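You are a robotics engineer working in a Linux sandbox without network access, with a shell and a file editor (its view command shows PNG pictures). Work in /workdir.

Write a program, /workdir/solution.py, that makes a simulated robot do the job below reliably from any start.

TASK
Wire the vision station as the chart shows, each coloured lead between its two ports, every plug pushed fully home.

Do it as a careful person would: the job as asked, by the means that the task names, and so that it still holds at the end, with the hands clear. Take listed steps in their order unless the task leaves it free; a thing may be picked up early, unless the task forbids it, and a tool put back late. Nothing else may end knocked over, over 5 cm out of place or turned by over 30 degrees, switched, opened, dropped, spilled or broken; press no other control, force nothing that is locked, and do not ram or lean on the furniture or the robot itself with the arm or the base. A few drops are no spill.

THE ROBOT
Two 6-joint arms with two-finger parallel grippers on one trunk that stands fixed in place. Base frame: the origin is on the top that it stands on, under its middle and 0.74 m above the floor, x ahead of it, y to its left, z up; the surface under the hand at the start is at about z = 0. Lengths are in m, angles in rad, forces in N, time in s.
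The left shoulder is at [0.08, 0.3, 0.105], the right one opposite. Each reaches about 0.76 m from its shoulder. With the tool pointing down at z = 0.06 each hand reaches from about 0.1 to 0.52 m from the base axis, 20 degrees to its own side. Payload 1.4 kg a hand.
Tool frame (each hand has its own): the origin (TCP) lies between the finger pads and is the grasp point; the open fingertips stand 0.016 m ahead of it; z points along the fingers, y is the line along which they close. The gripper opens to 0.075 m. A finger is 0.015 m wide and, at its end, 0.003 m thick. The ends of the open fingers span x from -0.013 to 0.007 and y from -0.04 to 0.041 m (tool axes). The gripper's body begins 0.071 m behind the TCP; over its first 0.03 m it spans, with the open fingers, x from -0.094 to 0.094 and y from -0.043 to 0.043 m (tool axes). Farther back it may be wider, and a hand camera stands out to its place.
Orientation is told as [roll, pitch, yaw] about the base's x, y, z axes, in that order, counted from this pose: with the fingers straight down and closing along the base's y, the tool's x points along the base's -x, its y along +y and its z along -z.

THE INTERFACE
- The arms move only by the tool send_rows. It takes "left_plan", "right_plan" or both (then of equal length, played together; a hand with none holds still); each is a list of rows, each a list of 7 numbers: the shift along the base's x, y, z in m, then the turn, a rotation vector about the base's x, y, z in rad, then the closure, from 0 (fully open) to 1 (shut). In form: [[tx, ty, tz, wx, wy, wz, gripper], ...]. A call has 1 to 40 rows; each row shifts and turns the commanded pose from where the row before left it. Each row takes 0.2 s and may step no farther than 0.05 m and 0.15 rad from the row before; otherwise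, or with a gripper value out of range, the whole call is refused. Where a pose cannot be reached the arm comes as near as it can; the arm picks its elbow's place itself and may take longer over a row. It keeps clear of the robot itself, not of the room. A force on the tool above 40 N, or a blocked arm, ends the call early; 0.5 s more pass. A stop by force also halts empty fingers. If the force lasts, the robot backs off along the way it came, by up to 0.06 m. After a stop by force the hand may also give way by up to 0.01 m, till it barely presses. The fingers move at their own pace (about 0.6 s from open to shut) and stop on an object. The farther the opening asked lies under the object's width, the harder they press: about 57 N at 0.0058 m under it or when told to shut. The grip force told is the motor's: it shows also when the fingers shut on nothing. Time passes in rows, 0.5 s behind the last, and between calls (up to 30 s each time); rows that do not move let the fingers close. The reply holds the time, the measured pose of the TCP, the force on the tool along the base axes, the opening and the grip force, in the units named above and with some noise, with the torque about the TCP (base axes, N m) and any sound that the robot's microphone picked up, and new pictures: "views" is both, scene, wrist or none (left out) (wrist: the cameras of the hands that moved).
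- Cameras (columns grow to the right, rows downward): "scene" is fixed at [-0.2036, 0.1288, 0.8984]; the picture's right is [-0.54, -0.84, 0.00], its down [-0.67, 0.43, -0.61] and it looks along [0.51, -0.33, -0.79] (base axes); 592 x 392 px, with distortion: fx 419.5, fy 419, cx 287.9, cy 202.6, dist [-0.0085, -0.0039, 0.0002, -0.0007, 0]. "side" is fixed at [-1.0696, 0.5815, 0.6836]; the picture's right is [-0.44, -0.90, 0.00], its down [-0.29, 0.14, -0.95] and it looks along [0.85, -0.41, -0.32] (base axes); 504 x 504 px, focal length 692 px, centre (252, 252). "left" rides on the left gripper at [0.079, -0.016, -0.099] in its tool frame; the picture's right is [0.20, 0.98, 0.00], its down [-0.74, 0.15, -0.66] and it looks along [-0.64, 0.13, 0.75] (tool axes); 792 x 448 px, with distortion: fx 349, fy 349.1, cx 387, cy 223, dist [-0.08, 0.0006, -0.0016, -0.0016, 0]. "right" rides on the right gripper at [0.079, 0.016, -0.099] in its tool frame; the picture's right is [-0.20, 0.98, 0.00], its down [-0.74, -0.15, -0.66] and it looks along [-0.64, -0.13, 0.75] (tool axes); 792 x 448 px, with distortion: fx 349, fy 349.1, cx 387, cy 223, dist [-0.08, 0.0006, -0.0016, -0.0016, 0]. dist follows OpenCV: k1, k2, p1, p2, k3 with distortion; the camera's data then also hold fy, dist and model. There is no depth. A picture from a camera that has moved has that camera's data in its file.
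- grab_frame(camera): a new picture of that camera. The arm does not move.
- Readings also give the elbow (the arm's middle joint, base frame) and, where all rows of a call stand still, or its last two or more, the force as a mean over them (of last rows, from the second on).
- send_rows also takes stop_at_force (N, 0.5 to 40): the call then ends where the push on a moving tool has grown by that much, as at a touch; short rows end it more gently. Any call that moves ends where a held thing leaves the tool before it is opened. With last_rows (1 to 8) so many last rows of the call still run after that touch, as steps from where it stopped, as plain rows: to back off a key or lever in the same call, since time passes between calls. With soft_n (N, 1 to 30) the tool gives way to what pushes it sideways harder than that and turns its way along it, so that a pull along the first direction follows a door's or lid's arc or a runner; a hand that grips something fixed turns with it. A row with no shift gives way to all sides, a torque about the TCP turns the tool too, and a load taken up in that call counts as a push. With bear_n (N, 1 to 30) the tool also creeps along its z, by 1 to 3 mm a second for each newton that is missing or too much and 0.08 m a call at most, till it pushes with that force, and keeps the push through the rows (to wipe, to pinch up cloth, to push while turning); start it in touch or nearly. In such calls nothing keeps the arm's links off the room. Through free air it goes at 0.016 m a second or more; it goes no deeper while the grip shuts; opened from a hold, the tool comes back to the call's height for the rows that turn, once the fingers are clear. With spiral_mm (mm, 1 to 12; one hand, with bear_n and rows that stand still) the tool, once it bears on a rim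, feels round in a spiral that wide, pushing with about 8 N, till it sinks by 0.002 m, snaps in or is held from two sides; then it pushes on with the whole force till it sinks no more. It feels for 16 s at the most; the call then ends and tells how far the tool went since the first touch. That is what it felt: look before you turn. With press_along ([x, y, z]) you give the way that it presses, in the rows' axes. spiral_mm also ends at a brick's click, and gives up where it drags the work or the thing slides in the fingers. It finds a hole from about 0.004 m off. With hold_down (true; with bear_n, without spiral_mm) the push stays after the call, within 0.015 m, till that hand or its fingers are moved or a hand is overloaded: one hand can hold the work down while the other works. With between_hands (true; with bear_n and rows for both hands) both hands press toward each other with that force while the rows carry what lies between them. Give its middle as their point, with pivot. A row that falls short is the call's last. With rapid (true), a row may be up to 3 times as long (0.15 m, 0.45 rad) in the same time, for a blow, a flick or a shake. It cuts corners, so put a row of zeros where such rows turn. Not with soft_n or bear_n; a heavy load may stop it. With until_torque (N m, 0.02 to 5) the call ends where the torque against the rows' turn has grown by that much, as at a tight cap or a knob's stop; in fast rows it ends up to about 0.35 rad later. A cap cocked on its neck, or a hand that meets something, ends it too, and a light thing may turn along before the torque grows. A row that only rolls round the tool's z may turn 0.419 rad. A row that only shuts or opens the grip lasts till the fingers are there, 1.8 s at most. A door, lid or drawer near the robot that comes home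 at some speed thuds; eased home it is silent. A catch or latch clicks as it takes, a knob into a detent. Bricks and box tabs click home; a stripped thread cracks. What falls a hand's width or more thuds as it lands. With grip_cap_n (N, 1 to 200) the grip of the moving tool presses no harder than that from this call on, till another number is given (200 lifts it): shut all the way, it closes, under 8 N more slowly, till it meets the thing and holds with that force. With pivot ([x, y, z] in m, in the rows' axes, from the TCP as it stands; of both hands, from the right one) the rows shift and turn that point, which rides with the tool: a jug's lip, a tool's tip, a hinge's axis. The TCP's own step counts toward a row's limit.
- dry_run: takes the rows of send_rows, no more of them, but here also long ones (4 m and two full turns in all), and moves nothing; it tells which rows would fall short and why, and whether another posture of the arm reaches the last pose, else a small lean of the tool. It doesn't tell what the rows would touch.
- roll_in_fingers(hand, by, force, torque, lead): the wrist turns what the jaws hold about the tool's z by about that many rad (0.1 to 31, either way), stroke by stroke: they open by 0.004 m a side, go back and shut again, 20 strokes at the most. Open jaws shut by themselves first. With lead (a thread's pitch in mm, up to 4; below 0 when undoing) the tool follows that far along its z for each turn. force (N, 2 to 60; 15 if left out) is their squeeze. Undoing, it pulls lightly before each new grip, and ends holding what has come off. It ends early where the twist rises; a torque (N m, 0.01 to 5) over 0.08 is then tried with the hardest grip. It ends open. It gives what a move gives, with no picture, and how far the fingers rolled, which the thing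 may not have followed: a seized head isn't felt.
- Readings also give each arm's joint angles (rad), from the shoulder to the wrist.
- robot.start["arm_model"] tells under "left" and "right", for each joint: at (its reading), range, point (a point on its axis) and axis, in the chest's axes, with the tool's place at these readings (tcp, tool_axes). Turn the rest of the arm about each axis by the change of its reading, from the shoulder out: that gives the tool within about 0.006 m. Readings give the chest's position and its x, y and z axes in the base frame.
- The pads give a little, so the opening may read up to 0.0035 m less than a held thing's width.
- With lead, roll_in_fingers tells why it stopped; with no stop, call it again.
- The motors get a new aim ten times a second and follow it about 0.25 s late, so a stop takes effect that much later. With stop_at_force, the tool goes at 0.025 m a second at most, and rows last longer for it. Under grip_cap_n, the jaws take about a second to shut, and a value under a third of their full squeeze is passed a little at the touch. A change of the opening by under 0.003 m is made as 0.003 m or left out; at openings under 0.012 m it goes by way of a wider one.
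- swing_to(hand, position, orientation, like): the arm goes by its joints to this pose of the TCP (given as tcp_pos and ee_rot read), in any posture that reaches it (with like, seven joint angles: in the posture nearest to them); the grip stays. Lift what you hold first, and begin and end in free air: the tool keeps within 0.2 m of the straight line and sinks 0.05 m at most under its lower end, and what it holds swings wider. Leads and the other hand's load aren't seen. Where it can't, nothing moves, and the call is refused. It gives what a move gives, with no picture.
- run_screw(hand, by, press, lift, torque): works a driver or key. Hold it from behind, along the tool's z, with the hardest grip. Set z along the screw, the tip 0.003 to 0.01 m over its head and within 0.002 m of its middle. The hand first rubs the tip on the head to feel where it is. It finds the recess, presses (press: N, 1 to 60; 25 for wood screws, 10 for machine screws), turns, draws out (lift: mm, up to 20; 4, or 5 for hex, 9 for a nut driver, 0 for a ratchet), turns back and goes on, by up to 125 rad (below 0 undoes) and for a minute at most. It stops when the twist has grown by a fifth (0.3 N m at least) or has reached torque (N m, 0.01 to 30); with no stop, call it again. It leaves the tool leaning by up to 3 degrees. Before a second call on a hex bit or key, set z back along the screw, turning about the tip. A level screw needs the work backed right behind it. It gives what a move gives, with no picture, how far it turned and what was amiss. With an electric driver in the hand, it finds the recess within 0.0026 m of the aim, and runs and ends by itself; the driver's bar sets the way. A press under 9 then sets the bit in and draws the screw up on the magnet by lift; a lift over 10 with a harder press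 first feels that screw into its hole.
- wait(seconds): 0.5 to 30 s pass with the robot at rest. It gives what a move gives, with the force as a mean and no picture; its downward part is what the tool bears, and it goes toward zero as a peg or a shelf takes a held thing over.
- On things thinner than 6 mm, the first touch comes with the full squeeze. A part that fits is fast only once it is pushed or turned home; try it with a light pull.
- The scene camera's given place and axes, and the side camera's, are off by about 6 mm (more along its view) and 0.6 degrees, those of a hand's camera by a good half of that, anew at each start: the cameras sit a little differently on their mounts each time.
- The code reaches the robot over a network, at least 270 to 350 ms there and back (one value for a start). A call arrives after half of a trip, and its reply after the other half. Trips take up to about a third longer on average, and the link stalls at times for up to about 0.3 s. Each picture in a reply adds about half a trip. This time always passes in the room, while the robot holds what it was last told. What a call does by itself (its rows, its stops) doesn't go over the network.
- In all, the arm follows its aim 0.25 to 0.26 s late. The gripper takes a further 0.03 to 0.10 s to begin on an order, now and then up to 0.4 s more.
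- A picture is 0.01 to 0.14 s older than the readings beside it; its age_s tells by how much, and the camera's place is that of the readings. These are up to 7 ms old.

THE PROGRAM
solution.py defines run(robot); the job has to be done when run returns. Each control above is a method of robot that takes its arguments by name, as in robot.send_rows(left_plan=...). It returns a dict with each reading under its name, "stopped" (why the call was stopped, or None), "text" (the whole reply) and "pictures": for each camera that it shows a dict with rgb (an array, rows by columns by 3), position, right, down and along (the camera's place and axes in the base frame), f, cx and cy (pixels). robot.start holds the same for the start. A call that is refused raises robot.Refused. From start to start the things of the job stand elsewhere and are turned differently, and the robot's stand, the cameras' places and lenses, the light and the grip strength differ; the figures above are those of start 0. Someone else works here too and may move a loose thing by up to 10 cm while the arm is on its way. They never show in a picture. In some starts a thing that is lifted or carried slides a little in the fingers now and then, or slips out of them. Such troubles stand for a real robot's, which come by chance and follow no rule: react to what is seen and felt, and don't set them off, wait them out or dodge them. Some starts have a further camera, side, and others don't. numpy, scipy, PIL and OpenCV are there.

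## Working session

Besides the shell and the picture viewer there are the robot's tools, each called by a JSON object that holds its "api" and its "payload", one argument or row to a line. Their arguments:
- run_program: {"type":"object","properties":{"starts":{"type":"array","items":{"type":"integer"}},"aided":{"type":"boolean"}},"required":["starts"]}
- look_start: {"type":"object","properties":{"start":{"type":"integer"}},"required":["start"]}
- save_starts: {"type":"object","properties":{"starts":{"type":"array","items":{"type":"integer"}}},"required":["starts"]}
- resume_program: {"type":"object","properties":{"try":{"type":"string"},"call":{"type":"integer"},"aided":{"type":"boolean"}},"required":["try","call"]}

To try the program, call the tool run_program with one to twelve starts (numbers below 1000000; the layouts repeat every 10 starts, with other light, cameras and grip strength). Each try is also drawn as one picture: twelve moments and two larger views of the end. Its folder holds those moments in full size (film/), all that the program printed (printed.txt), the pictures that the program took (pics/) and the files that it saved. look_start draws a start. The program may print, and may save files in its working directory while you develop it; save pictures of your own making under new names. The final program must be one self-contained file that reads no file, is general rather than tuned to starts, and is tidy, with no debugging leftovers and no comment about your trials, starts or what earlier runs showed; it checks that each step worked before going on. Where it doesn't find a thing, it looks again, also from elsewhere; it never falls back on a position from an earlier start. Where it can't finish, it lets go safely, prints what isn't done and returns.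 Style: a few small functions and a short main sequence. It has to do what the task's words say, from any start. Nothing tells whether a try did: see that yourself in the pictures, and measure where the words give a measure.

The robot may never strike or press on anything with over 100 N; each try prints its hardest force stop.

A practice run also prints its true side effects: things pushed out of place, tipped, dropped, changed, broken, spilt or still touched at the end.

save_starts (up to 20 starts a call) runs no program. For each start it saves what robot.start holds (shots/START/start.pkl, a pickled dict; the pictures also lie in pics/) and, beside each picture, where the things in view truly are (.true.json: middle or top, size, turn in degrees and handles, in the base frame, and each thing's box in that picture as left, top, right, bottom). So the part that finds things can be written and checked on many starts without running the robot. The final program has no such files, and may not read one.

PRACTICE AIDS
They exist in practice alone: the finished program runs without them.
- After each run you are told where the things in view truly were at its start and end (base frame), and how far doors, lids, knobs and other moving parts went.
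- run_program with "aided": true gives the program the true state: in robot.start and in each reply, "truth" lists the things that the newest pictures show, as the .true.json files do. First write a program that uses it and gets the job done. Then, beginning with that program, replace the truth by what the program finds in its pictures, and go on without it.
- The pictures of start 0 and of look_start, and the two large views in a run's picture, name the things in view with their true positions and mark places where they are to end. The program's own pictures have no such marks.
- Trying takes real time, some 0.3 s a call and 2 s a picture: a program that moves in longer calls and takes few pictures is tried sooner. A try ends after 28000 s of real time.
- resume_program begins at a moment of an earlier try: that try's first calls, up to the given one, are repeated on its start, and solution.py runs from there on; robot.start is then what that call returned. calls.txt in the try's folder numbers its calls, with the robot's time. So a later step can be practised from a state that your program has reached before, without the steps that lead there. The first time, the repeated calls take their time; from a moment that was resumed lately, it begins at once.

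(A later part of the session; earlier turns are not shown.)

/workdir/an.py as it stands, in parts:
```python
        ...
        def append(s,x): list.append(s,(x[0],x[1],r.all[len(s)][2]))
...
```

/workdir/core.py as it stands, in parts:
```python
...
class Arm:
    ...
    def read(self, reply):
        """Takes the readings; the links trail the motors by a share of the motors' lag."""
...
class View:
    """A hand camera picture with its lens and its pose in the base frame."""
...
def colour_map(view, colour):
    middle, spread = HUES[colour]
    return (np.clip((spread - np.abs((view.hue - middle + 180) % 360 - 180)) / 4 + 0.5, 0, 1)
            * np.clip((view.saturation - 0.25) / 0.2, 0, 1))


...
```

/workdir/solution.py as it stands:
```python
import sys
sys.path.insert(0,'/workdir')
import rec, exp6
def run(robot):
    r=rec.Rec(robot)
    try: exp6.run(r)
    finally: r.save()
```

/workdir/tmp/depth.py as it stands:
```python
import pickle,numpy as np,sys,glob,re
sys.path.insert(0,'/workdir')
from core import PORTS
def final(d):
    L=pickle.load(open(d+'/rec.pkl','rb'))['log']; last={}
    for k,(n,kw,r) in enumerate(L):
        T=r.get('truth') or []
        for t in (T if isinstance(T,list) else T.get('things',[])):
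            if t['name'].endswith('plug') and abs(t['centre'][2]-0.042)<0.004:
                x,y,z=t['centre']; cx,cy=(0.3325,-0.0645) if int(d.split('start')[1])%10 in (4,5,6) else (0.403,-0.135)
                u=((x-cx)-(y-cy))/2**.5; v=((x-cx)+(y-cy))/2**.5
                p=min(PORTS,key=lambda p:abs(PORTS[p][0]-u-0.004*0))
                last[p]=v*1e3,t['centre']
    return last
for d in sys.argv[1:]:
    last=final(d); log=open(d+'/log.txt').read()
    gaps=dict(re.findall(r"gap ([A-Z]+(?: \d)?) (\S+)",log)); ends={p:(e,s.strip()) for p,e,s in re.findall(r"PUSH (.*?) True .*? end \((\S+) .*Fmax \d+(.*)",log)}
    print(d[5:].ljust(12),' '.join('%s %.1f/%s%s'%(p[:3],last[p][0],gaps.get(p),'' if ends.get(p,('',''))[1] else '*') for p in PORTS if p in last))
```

```bash
cd /workdir && python3 tmp/depth.py runs/037_* ; grep -H '!!\|False aimed' runs/037_*/log.txt | grep -v "All four" | cut -c1-170; cat runs/037_start61/printed.txt | tail -5; grep -c "press_again" runs/037_*/log.txt | tr '\n' ' '
```

```text
037_start24  LIG -8.5/0.5 CAM -5.7/-0.5 OUT -8.5/0.3 LAN -6.4/0.1 USB -7.8/-0.3 IN  -7.8/-0.3 BEA -8.5/-0.2 SEN -7.8/-0.3
037_start52  LIG -7.8/0.1 CAM -6.4/-0.2 OUT -7.8/-0.3* LAN -5.7/-0.3* USB -7.8/-0.3 IN  -8.5/-0.5 BEA -8.5/-0.3 SEN -8.5/-0.0
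037_start60  LIG -7.8/0.1 CAM -6.4/-0.4 OUT -7.8/-0.3 LAN -6.4/-0.2 USB -7.8/-0.1 IN  -7.8/-0.4 BEA -8.5/-0.3 SEN -7.8/-0.3
037_start61  LIG -7.8/-0.2 CAM -6.4/-0.3 OUT -7.8/-0.3 LAN -5.7/-0.2 USB -8.5/-0.5 IN  -7.8/-0.4 BEA -8.5/-0.3 SEN -7.8/-0.4
037_start62  LIG -7.8/-0.3 CAM -6.4/-0.5 OUT -7.8/-0.3 LAN -6.4/-0.2 USB -7.8/-0.3 IN  -8.5/-0.4* BEA -8.5/-0.2 SEN -7.8/-0.3
037_start63  LIG -8.5/0.0 CAM -6.4/-0.1 OUT -7.8/-0.4 LAN -5.7/-0.4 USB -7.8/-0.5 IN  -7.8/-0.5 BEA -7.8/-0.6* SEN -7.8/-0.3
037_start64  LIG -8.5/0.0 CAM -5.7/-0.5 OUT -7.8/-0.4 LAN -6.4/-0.0 USB -8.5/-0.5 IN  -7.8/-0.3 BEA -8.5/-0.4 SEN -7.8/-0.5
037_start65  LIG -7.8/-0.2 CAM -6.4/-0.2 OUT -7.8/-0.1 LAN -5.7/-0.2 USB -8.5/-0.4 IN  -7.8/-0.3* BEA -8.5/-0.3 SEN -7.8/-0.2
037_start66  LIG -7.8/-0.1 CAM -5.7/-0.4 OUT -8.5/-0.0 LAN -6.4/-0.3 USB -8.5/-0.4 IN  -7.8/-0.1 BEA -8.5/-0.1 SEN -7.8/-0.4
037_start67  LIG -7.8/-0.2 CAM -6.4/-0.5 OUT -7.8/-0.4 LAN -5.7/-0.3 USB -7.8/-0.5 IN  -8.5/-0.3 BEA -8.5/-0.4* SEN -7.8/-0.5
037_start68  LIG -7.8/0.1 CAM -6.4/-0.3 OUT -7.8/-0.2 LAN -5.7/-0.2 USB -7.8/-0.1 IN  -7.8/-0.2 BEA -7.8/-0.4 SEN -7.8/-0.4*
037_start69  LIG -7.8/0.0 CAM -6.4/-0.3 OUT -7.8/-0.2 LAN -6.4/-0.1 USB -7.8/-0.3 IN  -7.8/-0.3 BEA -8.5/-0.4 SEN -7.8/-0.6
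runs/037_start61/log.txt:[445] !! advance red: something is in the way
runs/037_start62/log.txt:[35] !! advance green: the plug has slid in the fingers
runs/037_start66/log.txt:[195] !! advance green: the plug has slid in the fingers
['All four leads are plugged in.'] troubles 1 cpu 44
runs/037_start24/log.txt:0 runs/037_start52/log.txt:0 runs/037_start60/log.txt:0 runs/037_start61/log.txt:0 runs/037_start62/log.txt:0 runs/037_start63/log.txt:0 runs/037_start64/log.txt:0 runs/037_start65/log.txt:0 runs/037_start66/log.txt:0 runs/037_start67/log.txt:0 runs/037_start68/log.txt:1 runs/037_start69/log.txt:0 
```

```bash
cd /workdir && cmp core.py tmp/core_037.py && cp core.py solution.py && python3 -c "import ast;ast.parse(open('solution.py').read())" && grep -n "open(\|import \|truth\|pickle" solution.py; grep -n "#" solution.py | grep -v "^[0-9]*:# ----" | cut -c1-130; ls runs | tail -3
```

```text
2:import contextlib
3:import itertools
5:import cv2
6:import numpy as np
11:# Station frame: origin on the bench under the middle of the controller's front,
12:# x along the row, y into the fronts, z up.
36:# Boxes in the station frame (x from, to, y from, to, top): the units, their rail, the chart.
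42:# Posts in the base frame (x, y, radius, top): the camera mast and the feet of both arms.
45:# Balls in the tool frame (x, y, z, radius): a finger, from its pad; the gripper, camera and wrist.
471:# Plug frame: origin in the middle of the body's front face, x along the nose, z up.
484:# How far a plug's shift and turn may differ from the guess: on the bench, in the fingers
485:# (where it shows well, and where it does not), in a port.
824:# Where the hand stands to search the bench (x, y, z, tilt, yaw), by the x that it then looks at.
907:                # The plug's distance is less sure than its bearing: follow that to the port's axis.
037_start67
037_start68
037_start69
```

{"api": "run_program", "payload": {
  "starts": [100,101,102,103,104,105,106,107,108,109,211,316]
}}

```text
start 100: the program ran to its end; ended at 601 s after 446 calls; force stops 0; side effects: none; picture: runs/038_start100/film.png
truly, at the start (base frame, m): green lead middle [0.198, -0.113, 0.004]; green plug middle [0.287, -0.18, 0.008], turned -81.0 degrees; green plug middle [0.26, -0.022, 0.008], turned -81.0 degrees; red lead middle [0.113, 0.071, 0.004]; red plug middle [0.205, 0.012, 0.008], turned -75.0 degrees; red plug middle [0.165, 0.167, 0.008], turned -75.0 degrees; yellow lead middle [0.563, -0.522, 0.004]; yellow plug middle [0.517, -0.423, 0.008], turned -22.0 degrees; yellow plug middle [0.665, -0.483, 0.008], turned -22.0 degrees; blue lead middle [0.425, -0.33, 0.004]; blue plug middle [0.379, -0.231, 0.008], turned -22.0 degrees; blue plug middle [0.527, -0.292, 0.008], turned -22.0 degrees; wiring chart middle [0.617, -0.042, 0.191], turned -55.0 degrees; leaflet middle [0.821, 0.284, 0.133], turned 135.0 degrees
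truly, at the end (base frame, m): green lead middle [0.28, -0.132, 0.032]; green plug middle [0.387, -0.127, 0.042], turned -45.0 degrees; green plug middle [0.285, -0.026, 0.042], turned -46.0 degrees; red lead middle [0.247, -0.087, 0.036]; red plug middle [0.361, -0.104, 0.042], turned -45.0 degrees; red plug middle [0.231, 0.026, 0.042], turned -45.0 degrees; yellow lead middle [0.448, -0.29, 0.036]; yellow plug middle [0.433, -0.176, 0.042], turned -44.0 degrees; yellow plug middle [0.563, -0.306, 0.043], turned -46.0 degrees; blue lead middle [0.405, -0.257, 0.032]; blue plug middle [0.409, -0.152, 0.042], turned -46.0 degrees; blue plug middle [0.51, -0.254, 0.042], turned -44.0 degrees; wiring chart middle [0.617, -0.042, 0.191], turned -55.0 degrees; leaflet middle [0.821, 0.284, 0.133], turned 135.0 degrees
All four leads are plugged in.

start 101: the program ran to its end; ended at 895 s after 649 calls; force stops 0; side effects: none; picture: runs/038_start101/film.png
truly, at the start (base frame, m): green lead middle [0.226, -0.182, 0.004]; green plug middle [0.343, -0.169, 0.008], turned -34.0 degrees; green plug middle [0.21, -0.08, 0.008], turned -34.0 degrees; red lead middle [0.138, 0.053, 0.004]; red plug middle [0.24, 0.107, 0.008], turned -13.0 degrees; red plug middle [0.084, 0.142, 0.008], turned -13.0 degrees; yellow lead middle [0.678, -0.394, 0.004]; yellow plug middle [0.785, -0.369, 0.008], turned -30.0 degrees; blue lead middle [0.344, -0.324, 0.004]; blue plug middle [0.29, -0.229, 0.008], turned -17.0 degrees; blue plug middle [0.443, -0.276, 0.008], turned -17.0 degrees; wiring chart middle [0.529, 0.027, 0.191], turned -49.0 degrees; leaflet middle [0.821, 0.284, 0.133], turned 135.0 degrees
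truly, at the end (base frame, m): green lead middle [0.273, -0.123, 0.031]; green plug middle [0.387, -0.127, 0.042], turned -44.0 degrees; green plug middle [0.285, -0.026, 0.042], turned -45.0 degrees; red lead middle [0.242, -0.084, 0.035]; red plug middle [0.361, -0.104, 0.042], turned -45.0 degrees; red plug middle [0.231, 0.026, 0.042], turned -45.0 degrees; yellow lead middle [0.448, -0.289, 0.035]; yellow plug middle [0.433, -0.176, 0.042], turned -45.0 degrees; yellow plug middle [0.563, -0.306, 0.042], turned -45.0 degrees; blue lead middle [0.405, -0.257, 0.031]; blue plug middle [0.409, -0.152, 0.042], turned -45.0 degrees; blue plug middle [0.51, -0.253, 0.042], turned -45.0 degrees; wiring chart middle [0.529, 0.027, 0.191], turned -49.0 degrees; leaflet middle [0.821, 0.284, 0.133], turned 135.0 degrees
advance red: something is in the way
advance red: something is in the way
All four leads are plugged in.

start 102: the program ran to its end; ended at 719 s after 539 calls; force stops 0; side effects: none; picture: runs/038_start102/film.png
truly, at the start (base frame, m): green lead middle [0.224, -0.207, 0.004]; green plug middle [0.333, -0.186, 0.008], turned -33.0 degrees; green plug middle [0.198, -0.1, 0.008], turned -33.0 degrees; red lead middle [0.164, 0.115, 0.004]; red plug middle [0.269, 0.146, 0.008], turned -27.0 degrees; red plug middle [0.126, 0.218, 0.008], turned -27.0 degrees; yellow lead middle [0.505, -0.475, 0.004]; yellow plug middle [0.55, -0.375, 0.008], turned -72.0 degrees; yellow plug middle [0.601, -0.527, 0.008], turned -72.0 degrees; blue lead middle [0.423, -0.334, 0.004]; blue plug middle [0.389, -0.231, 0.008], turned -29.0 degrees; blue plug middle [0.529, -0.308, 0.008], turned -29.0 degrees; wiring chart middle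 [0.555, 0.022, 0.191], turned -53.0 degrees; leaflet middle [0.821, 0.284, 0.133], turned 135.0 degrees
truly, at the end (base frame, m): green lead middle [0.28, -0.132, 0.032]; green plug middle [0.386, -0.127, 0.042], turned -44.0 degrees; green plug middle [0.285, -0.026, 0.042], turned -45.0 degrees; red lead middle [0.247, -0.088, 0.036]; red plug middle [0.361, -0.104, 0.042], turned -45.0 degrees; red plug middle [0.231, 0.026, 0.042], turned -45.0 degrees; yellow lead middle [0.449, -0.29, 0.036]; yellow plug middle [0.433, -0.176, 0.042], turned -44.0 degrees; yellow plug middle [0.563, -0.306, 0.043], turned -45.0 degrees; blue lead middle [0.405, -0.257, 0.031]; blue plug middle [0.409, -0.152, 0.042], turned -45.0 degrees; blue plug middle [0.51, -0.254, 0.042], turned -44.0 degrees; wiring chart middle [0.555, 0.022, 0.191], turned -53.0 degrees; leaflet middle [0.821, 0.284, 0.133], turned 135.0 degrees
All four leads are plugged in.

start 103: the program ran to its end; ended at 628 s after 504 calls; force stops 0; side effects: none; picture: runs/038_start103/film.png
truly, at the start (base frame, m): green lead middle [0.212, -0.193, 0.004]; green plug middle [0.316, -0.156, 0.008], turned -24.0 degrees; green plug middle [0.17, -0.09, 0.008], turned -24.0 degrees; red lead middle [0.121, -0.018, 0.004]; red plug middle [0.23, -0.004, 0.008], turned -36.0 degrees; red plug middle [0.1, 0.09, 0.008], turned -36.0 degrees; yellow lead middle [0.53, -0.427, 0.004]; yellow plug middle [0.553, -0.32, 0.008], turned -59.0 degrees; yellow plug middle [0.635, -0.457, 0.008], turned -59.0 degrees; blue lead middle [0.344, -0.285, 0.004]; blue plug middle [0.391, -0.187, 0.008], turned -73.0 degrees; blue plug middle [0.438, -0.34, 0.008], turned -73.0 degrees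; wiring chart middle [0.598, -0.039, 0.191], turned -46.0 degrees; leaflet middle [0.821, 0.284, 0.133], turned 135.0 degrees
truly, at the end (base frame, m): green lead middle [0.28, -0.132, 0.033]; green plug middle [0.387, -0.127, 0.042], turned -44.0 degrees; green plug middle [0.285, -0.026, 0.042], turned -45.0 degrees; red lead middle [0.247, -0.087, 0.038]; red plug middle [0.361, -0.104, 0.042], turned -46.0 degrees; red plug middle [0.231, 0.026, 0.042], turned -45.0 degrees; yellow lead middle [0.448, -0.29, 0.036]; yellow plug middle [0.433, -0.177, 0.042], turned -44.0 degrees; yellow plug middle [0.563, -0.306, 0.042], turned -46.0 degrees; blue lead middle [0.405, -0.256, 0.032]; blue plug middle [0.409, -0.152, 0.042], turned -46.0 degrees; blue plug middle [0.51, -0.254, 0.042], turned -45.0 degrees; wiring chart middle [0.598, -0.039, 0.191], turned -46.0 degrees; leaflet middle [0.821, 0.284, 0.133], turned 135.0 degrees
advance red: the plug has slid in the fingers
All four leads are plugged in.

start 104: the program ran to its end; ended at 602 s after 469 calls; force stops 0; side effects: none; picture: runs/038_start104/film.png
truly, at the start (base frame, m): green lead middle [0.16, -0.081, 0.005]; green plug middle [0.265, -0.115, 0.008], turned -61.0 degrees; green plug middle [0.189, 0.026, 0.008], turned -62.0 degrees; red lead middle [0.016, 0.11, 0.004]; red plug middle [0.124, 0.125, 0.008], turned -35.0 degrees; red plug middle [-0.007, 0.217, 0.008], turned -35.0 degrees; yellow lead middle [0.43, -0.411, 0.004]; yellow plug middle [0.445, -0.303, 0.008], turned -55.0 degrees; yellow plug middle [0.538, -0.433, 0.008], turned -55.0 degrees; blue lead middle [0.224, -0.148, 0.004]; blue plug middle [0.248, -0.042, 0.008], turned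 -60.0 degrees; blue plug middle [0.329, -0.18, 0.008], turned -60.0 degrees; wiring chart middle [0.514, 0.083, 0.191], turned -39.0 degrees; leaflet middle [0.75, 0.354, 0.133], turned 135.0 degrees
truly, at the end (base frame, m): green lead middle [0.225, -0.068, 0.034]; green plug middle [0.316, -0.057, 0.042], turned -44.0 degrees; green plug middle [0.215, 0.045, 0.042], turned -44.0 degrees; red lead middle [0.177, -0.017, 0.037]; red plug middle [0.29, -0.033, 0.042], turned -45.0 degrees; red plug middle [0.16, 0.096, 0.042], turned -44.0 degrees; yellow lead middle [0.378, -0.219, 0.035]; yellow plug middle [0.363, -0.106, 0.042], turned -45.0 degrees; yellow plug middle [0.493, -0.236, 0.042], turned -45.0 degrees; blue lead middle [0.328, -0.165, 0.032]; blue plug middle [0.338, -0.082, 0.042], turned -46.0 degrees; blue plug middle [0.439, -0.183, 0.042], turned -46.0 degrees; wiring chart middle [0.514, 0.083, 0.191], turned -39.0 degrees; leaflet middle [0.75, 0.354, 0.133], turned 135.0 degrees
All four leads are plugged in.

start 105: the program ran to its end; ended at 552 s after 451 calls; force stops 0; side effects: none; picture: runs/038_start105/film.png
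truly, at the start (base frame, m): green lead middle [0.148, -0.064, 0.005]; green plug middle [0.259, -0.059, 0.008], turned -43.0 degrees; green plug middle [0.14, 0.044, 0.008], turned -44.0 degrees; red lead middle [0.109, 0.015, 0.004]; red plug middle [0.217, 0.0, 0.008], turned -50.0 degrees; red plug middle [0.116, 0.124, 0.008], turned -51.0 degrees; yellow lead middle [0.619, -0.356, 0.004]; yellow plug middle [0.572, -0.257, 0.008], turned -22.0 degrees; yellow plug middle [0.721, -0.316, 0.008], turned -22.0 degrees; blue lead middle [0.321, -0.268, 0.004]; blue plug middle [0.307, -0.16, 0.008], turned -40.0 degrees; blue plug middle [0.43, -0.262, 0.008], turned -40.0 degrees; wiring chart middle [0.533, 0.083, 0.191], turned -52.0 degrees
truly, at the end (base frame, m): green lead middle [0.209, -0.062, 0.034]; green plug middle [0.316, -0.056, 0.042], turned -45.0 degrees; green plug middle [0.215, 0.045, 0.042], turned -45.0 degrees; red lead middle [0.177, -0.016, 0.034]; red plug middle [0.29, -0.033, 0.042], turned -45.0 degrees; red plug middle [0.16, 0.097, 0.042], turned -45.0 degrees; yellow lead middle [0.378, -0.22, 0.036]; yellow plug middle [0.363, -0.106, 0.042], turned -44.0 degrees; yellow plug middle [0.493, -0.236, 0.042], turned -45.0 degrees; blue lead middle [0.335, -0.186, 0.032]; blue plug middle [0.338, -0.082, 0.042], turned -45.0 degrees; blue plug middle [0.439, -0.183, 0.042], turned -45.0 degrees; wiring chart middle [0.533, 0.083, 0.191], turned -52.0 degrees
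All four leads are plugged in.

start 106: the program ran to its end; ended at 601 s after 470 calls; force stops 0; side effects: none; picture: runs/038_start106/film.png
truly, at the start (base frame, m): green lead middle [0.129, -0.108, 0.005]; green plug middle [0.235, -0.101, 0.008], turned -36.0 degrees; green plug middle [0.115, 0.006, 0.008], turned -36.0 degrees; red lead middle [-0.012, 0.105, 0.004]; red plug middle [0.095, 0.124, 0.008], turned -33.0 degrees; red plug middle [-0.039, 0.211, 0.008], turned -33.0 degrees; yellow lead middle [0.493, -0.385, 0.004]; yellow plug middle [0.493, -0.276, 0.008], turned -47.0 degrees; yellow plug middle [0.602, -0.392, 0.008], turned -47.0 degrees; blue lead middle [0.204, -0.158, 0.004]; blue plug middle [0.193, -0.05, 0.008], turned -40.0 degrees; blue plug middle [0.314, -0.154, 0.008], turned -42.0 degrees; wiring chart middle [0.547, 0.082, 0.191], turned -46.0 degrees
truly, at the end (base frame, m): green lead middle [0.235, -0.068, 0.037]; green plug middle [0.316, -0.057, 0.042], turned -44.0 degrees; green plug middle [0.215, 0.045, 0.042], turned -45.0 degrees; red lead middle [0.176, -0.017, 0.038]; red plug middle [0.29, -0.034, 0.043], turned -46.0 degrees; red plug middle [0.16, 0.097, 0.042], turned -45.0 degrees; yellow lead middle [0.378, -0.219, 0.035]; yellow plug middle [0.363, -0.106, 0.042], turned -44.0 degrees; yellow plug middle [0.493, -0.236, 0.042], turned -45.0 degrees; blue lead middle [0.329, -0.175, 0.032]; blue plug middle [0.338, -0.082, 0.042], turned -46.0 degrees; blue plug middle [0.439, -0.183, 0.042], turned -45.0 degrees; wiring chart middle [0.547, 0.082, 0.191], turned -46.0 degrees
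All four leads are plugged in.

start 107: the program ran to its end; ended at 682 s after 503 calls; force stops 0; side effects: none; picture: runs/038_start107/film.png
truly, at the start (base frame, m): green lead middle [0.209, -0.2, 0.004]; green plug middle [0.321, -0.212, 0.008], turned -51.0 degrees; green plug middle [0.214, -0.091, 0.008], turned -50.0 degrees; red lead middle [0.119, 0.059, 0.004]; red plug middle [0.221, 0.018, 0.008], turned -65.0 degrees; red plug middle [0.153, 0.163, 0.008], turned -65.0 degrees; yellow lead middle [0.626, -0.468, 0.004]; yellow plug middle [0.598, -0.362, 0.008], turned -32.0 degrees; yellow plug middle [0.734, -0.447, 0.008], turned -32.0 degrees; blue lead middle [0.342, -0.254, 0.004]; blue plug middle [0.359, -0.146, 0.008], turned -56.0 degrees; blue plug middle [0.449, -0.278, 0.008], turned -56.0 degrees; wiring chart middle [0.579, -0.023, 0.191], turned -45.0 degrees; leaflet middle [0.821, 0.284, 0.133], turned 135.0 degrees
truly, at the end (base frame, m): green lead middle [0.281, -0.132, 0.032]; green plug middle [0.387, -0.127, 0.042], turned -44.0 degrees; green plug middle [0.285, -0.026, 0.042], turned -45.0 degrees; red lead middle [0.247, -0.087, 0.036]; red plug middle [0.361, -0.104, 0.042], turned -45.0 degrees; red plug middle [0.231, 0.026, 0.042], turned -45.0 degrees; yellow lead middle [0.449, -0.29, 0.036]; yellow plug middle [0.433, -0.177, 0.042], turned -44.0 degrees; yellow plug middle [0.563, -0.306, 0.042], turned -45.0 degrees; blue lead middle [0.405, -0.256, 0.031]; blue plug middle [0.409, -0.152, 0.042], turned -46.0 degrees; blue plug middle [0.51, -0.254, 0.042], turned -44.0 degrees; wiring chart middle [0.579, -0.023, 0.191], turned -45.0 degrees; leaflet middle [0.821, 0.284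, 0.133], turned 135.0 degrees
All four leads are plugged in.

start 108: the program ran to its end; ended at 622 s after 488 calls; force stops 0; side effects: none; picture: runs/038_start108/film.png
truly, at the start (base frame, m): green lead middle [0.227, -0.185, 0.004]; green plug middle [0.336, -0.163, 0.008], turned -32.0 degrees; green plug middle [0.2, -0.078, 0.008], turned -32.0 degrees; red lead middle [0.177, 0.105, 0.004]; red plug middle [0.286, 0.143, 0.008], turned -22.0 degrees; red plug middle [0.137, 0.201, 0.008], turned -21.0 degrees; yellow lead middle [0.514, -0.467, 0.004]; yellow plug middle [0.566, -0.37, 0.008], turned -75.0 degrees; yellow plug middle [0.607, -0.525, 0.008], turned -75.0 degrees; blue lead middle [0.356, -0.305, 0.004]; blue plug middle [0.365, -0.196, 0.008], turned -52.0 degrees; blue plug middle [0.464, -0.322, 0.008], turned -52.0 degrees; wiring chart middle [0.654, -0.021, 0.191], turned -48.0 degrees; leaflet middle [0.821, 0.284, 0.133], turned 135.0 degrees
truly, at the end (base frame, m): green lead middle [0.28, -0.132, 0.032]; green plug middle [0.387, -0.127, 0.042], turned -45.0 degrees; green plug middle [0.285, -0.026, 0.042], turned -46.0 degrees; red lead middle [0.243, -0.085, 0.036]; red plug middle [0.361, -0.104, 0.042], turned -45.0 degrees; red plug middle [0.231, 0.026, 0.042], turned -45.0 degrees; yellow lead middle [0.448, -0.29, 0.035]; yellow plug middle [0.433, -0.176, 0.042], turned -45.0 degrees; yellow plug middle [0.563, -0.306, 0.042], turned -46.0 degrees; blue lead middle [0.405, -0.257, 0.031]; blue plug middle [0.409, -0.153, 0.042], turned -45.0 degrees; blue plug middle [0.51, -0.254, 0.042], turned -45.0 degrees; wiring chart middle [0.654, -0.021, 0.191], turned -48.0 degrees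; leaflet middle [0.821, 0.284, 0.133], turned 135.0 degrees
All four leads are plugged in.

start 109: the program ran to its end; ended at 668 s after 527 calls; force stops 0; side effects: none; picture: runs/038_start109/film.png
truly, at the start (base frame, m): green lead middle [0.234, -0.172, 0.004]; green plug middle [0.343, -0.153, 0.008], turned -34.0 degrees; green plug middle [0.21, -0.064, 0.008], turned -34.0 degrees; red lead middle [0.187, -0.066, 0.004]; red plug middle [0.296, -0.055, 0.008], turned -37.0 degrees; red plug middle [0.168, 0.042, 0.008], turned -37.0 degrees; yellow lead middle [0.445, -0.524, 0.004]; yellow plug middle [0.392, -0.428, 0.008], turned -18.0 degrees; yellow plug middle [0.544, -0.478, 0.008], turned -18.0 degrees; blue lead middle [0.366, -0.315, 0.004]; blue plug middle [0.392, -0.21, 0.008], turned -61.0 degrees; blue plug middle [0.469, -0.35, 0.008], turned -61.0 degrees; wiring chart middle [0.543, 0.051, 0.191], turned -45.0 degrees; leaflet middle [0.821, 0.284, 0.133], turned 135.0 degrees
truly, at the end (base frame, m): green lead middle [0.281, -0.133, 0.033]; green plug middle [0.387, -0.127, 0.042], turned -44.0 degrees; green plug middle [0.285, -0.026, 0.042], turned -45.0 degrees; red lead middle [0.248, -0.087, 0.032]; red plug middle [0.361, -0.104, 0.041], turned -45.0 degrees; red plug middle [0.231, 0.026, 0.041], turned -45.0 degrees; yellow lead middle [0.449, -0.29, 0.035]; yellow plug middle [0.433, -0.176, 0.042], turned -44.0 degrees; yellow plug middle [0.563, -0.306, 0.042], turned -45.0 degrees; blue lead middle [0.405, -0.257, 0.031]; blue plug middle [0.409, -0.152, 0.042], turned -46.0 degrees; blue plug middle [0.51, -0.254, 0.042], turned -44.0 degrees; wiring chart middle [0.543, 0.051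, 0.191], turned -45.0 degrees; leaflet middle [0.821, 0.284, 0.133], turned 135.0 degrees
All four leads are plugged in.

start 211: the program ran to its end; ended at 900 s after 659 calls; force stops 0; side effects: none; picture: runs/038_start211/film.png
truly, at the start (base frame, m): green lead middle [0.226, -0.182, 0.004]; green plug middle [0.343, -0.169, 0.008], turned -34.0 degrees; green plug middle [0.21, -0.08, 0.008], turned -34.0 degrees; red lead middle [0.138, 0.053, 0.004]; red plug middle [0.24, 0.107, 0.008], turned -13.0 degrees; red plug middle [0.084, 0.142, 0.008], turned -13.0 degrees; yellow lead middle [0.678, -0.394, 0.004]; yellow plug middle [0.785, -0.369, 0.008], turned -30.0 degrees; blue lead middle [0.344, -0.324, 0.004]; blue plug middle [0.29, -0.229, 0.008], turned -17.0 degrees; blue plug middle [0.443, -0.276, 0.008], turned -17.0 degrees; wiring chart middle [0.529, 0.027, 0.191], turned -49.0 degrees; leaflet middle [0.821, 0.284, 0.133], turned 135.0 degrees
truly, at the end (base frame, m): green lead middle [0.273, -0.123, 0.032]; green plug middle [0.386, -0.128, 0.042], turned -44.0 degrees; green plug middle [0.285, -0.026, 0.042], turned -45.0 degrees; red lead middle [0.242, -0.084, 0.036]; red plug middle [0.361, -0.104, 0.042], turned -45.0 degrees; red plug middle [0.231, 0.026, 0.042], turned -45.0 degrees; yellow lead middle [0.448, -0.289, 0.037]; yellow plug middle [0.433, -0.176, 0.042], turned -45.0 degrees; yellow plug middle [0.563, -0.306, 0.042], turned -45.0 degrees; blue lead middle [0.405, -0.257, 0.033]; blue plug middle [0.409, -0.153, 0.042], turned -45.0 degrees; blue plug middle [0.51, -0.253, 0.042], turned -45.0 degrees; wiring chart middle [0.529, 0.027, 0.191], turned -49.0 degrees; leaflet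 middle [0.821, 0.284, 0.133], turned 135.0 degrees
advance blue: the plug has slid in the fingers
All four leads are plugged in.

start 316: the program ran to its end; ended at 648 s after 493 calls; force stops 0; side effects: none; picture: runs/038_start316/film.png
truly, at the start (base frame, m): green lead middle [0.129, -0.108, 0.005]; green plug middle [0.235, -0.101, 0.008], turned -36.0 degrees; green plug middle [0.115, 0.006, 0.008], turned -36.0 degrees; red lead middle [-0.012, 0.105, 0.004]; red plug middle [0.095, 0.124, 0.008], turned -33.0 degrees; red plug middle [-0.039, 0.211, 0.008], turned -33.0 degrees; yellow lead middle [0.493, -0.385, 0.004]; yellow plug middle [0.493, -0.276, 0.008], turned -47.0 degrees; yellow plug middle [0.602, -0.392, 0.008], turned -47.0 degrees; blue lead middle [0.204, -0.158, 0.004]; blue plug middle [0.193, -0.05, 0.008], turned -40.0 degrees; blue plug middle [0.314, -0.154, 0.008], turned -42.0 degrees; wiring chart middle [0.547, 0.082, 0.191], turned -46.0 degrees
truly, at the end (base frame, m): green lead middle [0.235, -0.069, 0.037]; green plug middle [0.316, -0.057, 0.042], turned -44.0 degrees; green plug middle [0.215, 0.044, 0.042], turned -44.0 degrees; red lead middle [0.176, -0.016, 0.037]; red plug middle [0.29, -0.033, 0.042], turned -45.0 degrees; red plug middle [0.16, 0.097, 0.042], turned -45.0 degrees; yellow lead middle [0.378, -0.22, 0.035]; yellow plug middle [0.363, -0.106, 0.042], turned -43.0 degrees; yellow plug middle [0.493, -0.236, 0.042], turned -45.0 degrees; blue lead middle [0.33, -0.175, 0.031]; blue plug middle [0.338, -0.082, 0.042], turned -46.0 degrees; blue plug middle [0.439, -0.183, 0.042], turned -45.0 degrees; wiring chart middle [0.547, 0.082, 0.191], turned -46.0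 degrees
All four leads are plugged in.
```

```bash
cd /workdir && cat tmp/depth.py; ls runs/038_start101; cat runs/038_start101/printed.txt | cut -c1-200 | tail -6; ls runs/038_start101/film | tr '\n' ' '; grep -il "thud" runs/038_*/*.txt; head -3 runs/038_start101/calls.txt | cut -c1-200
```

```text
import pickle,numpy as np,sys,glob,re
sys.path.insert(0,'/workdir')
from core import PORTS
def final(d):
    L=pickle.load(open(d+'/rec.pkl','rb'))['log']; last={}
    for k,(n,kw,r) in enumerate(L):
        T=r.get('truth') or []
        for t in (T if isinstance(T,list) else T.get('things',[])):
            if t['name'].endswith('plug') and abs(t['centre'][2]-0.042)<0.004:
                x,y,z=t['centre']; cx,cy=(0.3325,-0.0645) if int(d.split('start')[1])%10 in (4,5,6) else (0.403,-0.135)
                u=((x-cx)-(y-cy))/2**.5; v=((x-cx)+(y-cy))/2**.5
                p=min(PORTS,key=lambda p:abs(PORTS[p][0]-u-0.004*0))
                last[p]=v*1e3,t['centre']
    return last
for d in sys.argv[1:]:
    last=final(d); log=open(d+'/log.txt').read()
    gaps=dict(re.findall(r"gap ([A-Z]+(?: \d)?) (\S+)",log)); ends={p:(e,s.strip()) for p,e,s in re.findall(r"PUSH (.*?) True .*? end \((\S+) .*Fmax \d+(.*)",log)}
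    print(d[5:].ljust(12),' '.join('%s %.1f/%s%s'%(p[:3],last[p][0],gaps.get(p),'' if ends.get(p,('',''))[1] else '*') for p in PORTS if p in last))
calls.txt
film
film.png
pics
printed.txt
solution.py
advance red: something is in the way
advance red: something is in the way
All four leads are plugged in.
00_0s.png 01_39s.png 02_71s.png 03_104s.png 04_152s.png 05_222s.png 06_277s.png 07_383s.png 08_530s.png 09_657s.png 10_768s.png 11_895s.png 1 2.0 s send_rows
2 2.3 s grab_frame
3 6.0 s send_rows
```

View /workdir/runs/038_start101/film.png

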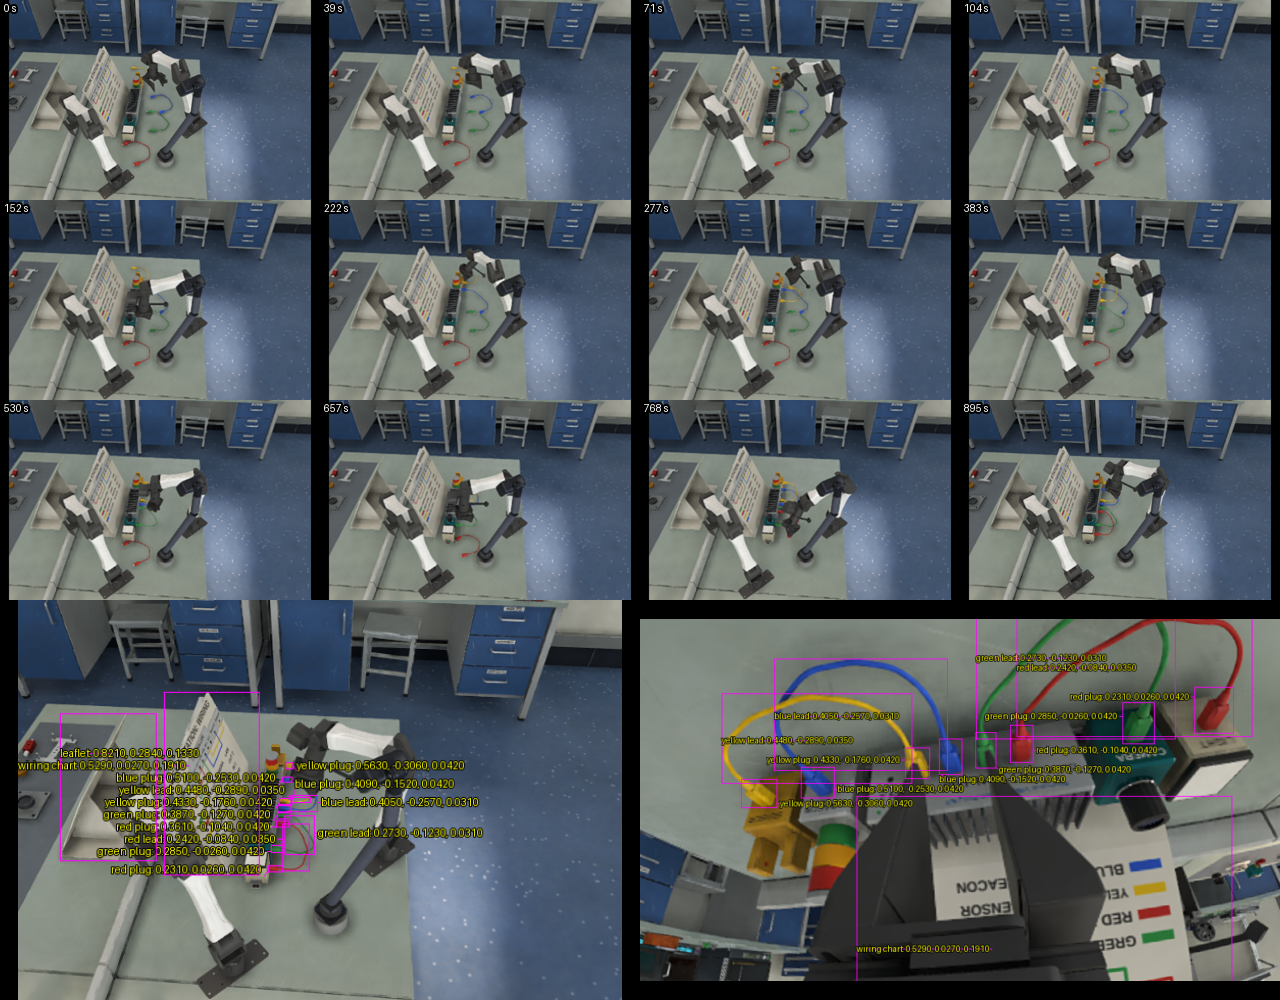

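```bash
cd /workdir && python3 - <<'E'
import numpy as np
# true end positions (mm) from the run reply: LAN, CAMERA, OUT 2, LIGHT, IN 1, SENSOR, USB, BEACON
D={100:"387 -127 285 -26 361 -104 231 26 433 -176 563 -306 409 -152 510 -254",
101:"387 -127 285 -26 361 -104 231 26 433 -176 563 -306 409 -152 510 -253",
102:"386 -127 285 -26 361 -104 231 26 433 -176 563 -306 409 -152 510 -254",
103:"387 -127 285 -26 361 -104 231 26 433 -177 563 -306 409 -152 510 -254",
104:"316 -57 215 45 290 -33 160 96 363 -106 493 -236 338 -82 439 -183",
105:"316 -56 215 45 290 -33 160 97 363 -106 493 -236 338 -82 439 -183",
106:"316 -57 215 45 290 -34 160 97 363 -106 493 -236 338 -82 439 -183",
107:"387 -127 285 -26 361 -104 231 26 433 -177 563 -306 409 -152 510 -254",
108:"387 -127 285 -26 361 -104 231 26 433 -176 563 -306 409 -153 510 -254",
109:"387 -127 285 -26 361 -104 231 26 433 -176 563 -306 409 -152 510 -254",
211:"386 -128 285 -26 361 -104 231 26 433 -176 563 -306 409 -153 510 -253",
316:"316 -57 215 44 290 -33 160 97 363 -106 493 -236 338 -82 439 -183"}
seat=np.array([-6,-6,-8,-8,-8,-8,-8,-8.])
print("out of seat, mm (rounding +-0.7): LAN CAM OUT2 LIGHT IN1 SENSOR USB BEACON")
for s,t in D.items():
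    p=np.array(t.split(),float).reshape(8,2); print(s,np.round(seat-(p.sum(1)-268)/2**.5,1))
E
ls runs/038_start211/pics | grep png | tail -26 | tr '\n' ' '; echo; ls runs/038_start101/pics | grep png | tail -26 | tr '\n' ' '; tail -100 runs/038_start211/calls.txt | awk '{printf "%s ",substr($4,1,1)}'
```

```text
out of seat, mm (rounding +-0.7): LAN CAM OUT2 LIGHT IN1 SENSOR USB BEACON
100 [-0.3  0.4 -0.2 -0.2 -0.2 -0.2 -0.2  0.5]
101 [-0.3  0.4 -0.2 -0.2 -0.2 -0.2 -0.2 -0.2]
102 [ 0.4  0.4 -0.2 -0.2 -0.2 -0.2 -0.2  0.5]
103 [-0.3  0.4 -0.2 -0.2  0.5 -0.2 -0.2  0.5]
104 [ 0.4 -0.3 -0.2  0.5 -0.2 -0.2  0.5  0.5]
105 [-0.3 -0.3 -0.2 -0.2 -0.2 -0.2  0.5  0.5]
106 [ 0.4 -0.3  0.5 -0.2 -0.2 -0.2  0.5  0.5]
107 [-0.3  0.4 -0.2 -0.2  0.5 -0.2 -0.2  0.5]
108 [-0.3  0.4 -0.2 -0.2 -0.2 -0.2  0.5  0.5]
109 [-0.3  0.4 -0.2 -0.2 -0.2 -0.2 -0.2  0.5]
211 [ 1.1  0.4 -0.2 -0.2 -0.2 -0.2  0.5 -0.2]
316 [ 0.4  0.4 -0.2 -0.2 -0.2 -0.2  0.5  0.5]
634_right.png 636_right.png 638_right.png 641_right.png 647_right.png 650_right.png 653_right.png 656_right.png 659_right.png 662_right.png 665_right.png 668_right.png 671_right.png 674_right.png 677_right.png 681_right.png 684_right.png 687_right.png 690_right.png 693_right.png 696_right.png 699_right.png 702_right.png 705_right.png 708_right.png 711_right.png 
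625_right.png 627_right.png 629_right.png 632_right.png 637_right.png 640_right.png 644_right.png 647_right.png 650_right.png 653_right.png 656_right.png 659_right.png 662_right.png 665_right.png 668_right.png 671_right.png 674_right.png 678_right.png 681_right.png 684_right.png 687_right.png 690_right.png 693_right.png 696_right.png 699_right.png 702_right.png s g s g s s g s g s g s g s g s g s g s g s g s g s g s s g s s d s g d s g d s g d s g d s g d s g d s g d s g d s g d s g d s g d s g d s g d s g d s g d s g d s g d s g d s g d s g d s g d s g d s 
```

```bash
cd /workdir && python3 - <<'E'
import cv2,numpy as np,glob
rows=[]
for s in (211,101):
    f=sorted(glob.glob(f'runs/038_start{s}/pics/*_right.png'))[-14:-11]
    print(f)
    rows.append(np.hstack([cv2.resize(cv2.imread(x)[20:260,240:540],None,fx=2,fy=2,interpolation=cv2.INTER_CUBIC) for x in f]))
cv2.imwrite('tmp/m.png',np.vstack(rows))
E
cat runs/038_start211/pics/671_right.json | head -c 700
```

```text
['runs/038_start211/pics/671_right.png', 'runs/038_start211/pics/674_right.png', 'runs/038_start211/pics/677_right.png']
['runs/038_start101/pics/662_right.png', 'runs/038_start101/pics/665_right.png', 'runs/038_start101/pics/668_right.png']
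{"position": [0.3401, -0.2667, 0.1767], "right": [-0.9778, 0.2009, 0.0599], "down": [0.1465, 0.4508, 0.8806], "along": [0.1499, 0.8697, -0.4702], "f": 349.0, "cx": 387.0, "cy": 223.0, "fy": 349.1, "dist": [-0.08, 0.0006, -0.0016, -0.0016, 0], "model": "radial", "age_s": 0.027}
```

View /workdir/tmp/m.png

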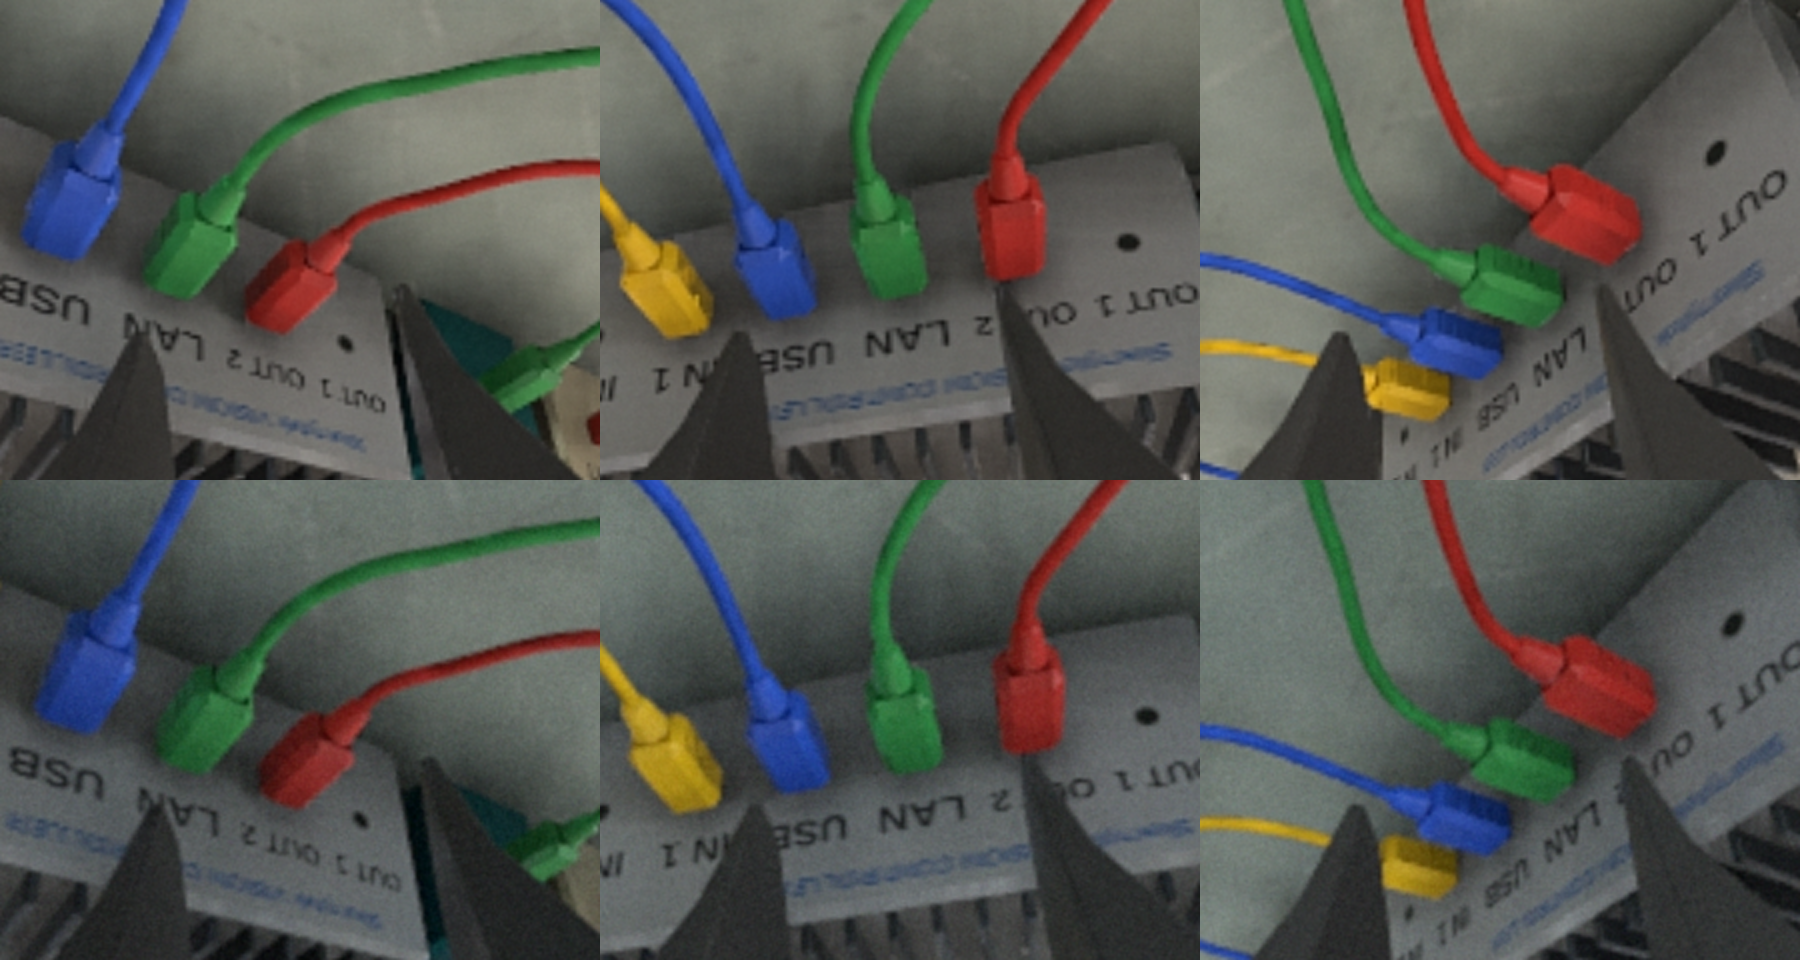

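```bash
cd /workdir && python3 - <<'E'
import cv2,numpy as np,json,core
def view(f):
    p=json.load(open(f[:-3]+'json')); p['rgb']=cv2.imread(f)[...,::-1].copy(); return core.View(p,None)
out=[]
for f in ('runs/038_start211/pics/674_right.png','runs/038_start101/pics/665_right.png'):
    v=view(f); e={}
    for c,(a,b) in dict(blue=(305,360),green=(360,418),red=(420,480)).items():
        m=core.colour_map(v,c)[135:195,a:b]; cols=m.sum(0); k=np.argsort(-cols)[:12]
        e[c]=np.array([a+k.mean(),135+np.mean([60-np.argmax(m[::-1,j]>0.9)+m[60-np.argmax(m[::-1,j]>0.9):,j].sum() for j in k])])
    t=(e['green'][0]-e['blue'][0])/(e['red'][0]-e['blue'][0])
    out.append(e['green'][1]-(e['blue'][1]+t*(e['red'][1]-e['blue'][1])))
print('green front edge against its neighbours, px:',np.round(out,2),'(about 2.2 px per mm)')
E
cmp core.py solution.py && echo same
```

```text
green front edge against its neighbours, px: [-1.5  -0.73] (about 2.2 px per mm)
same
```

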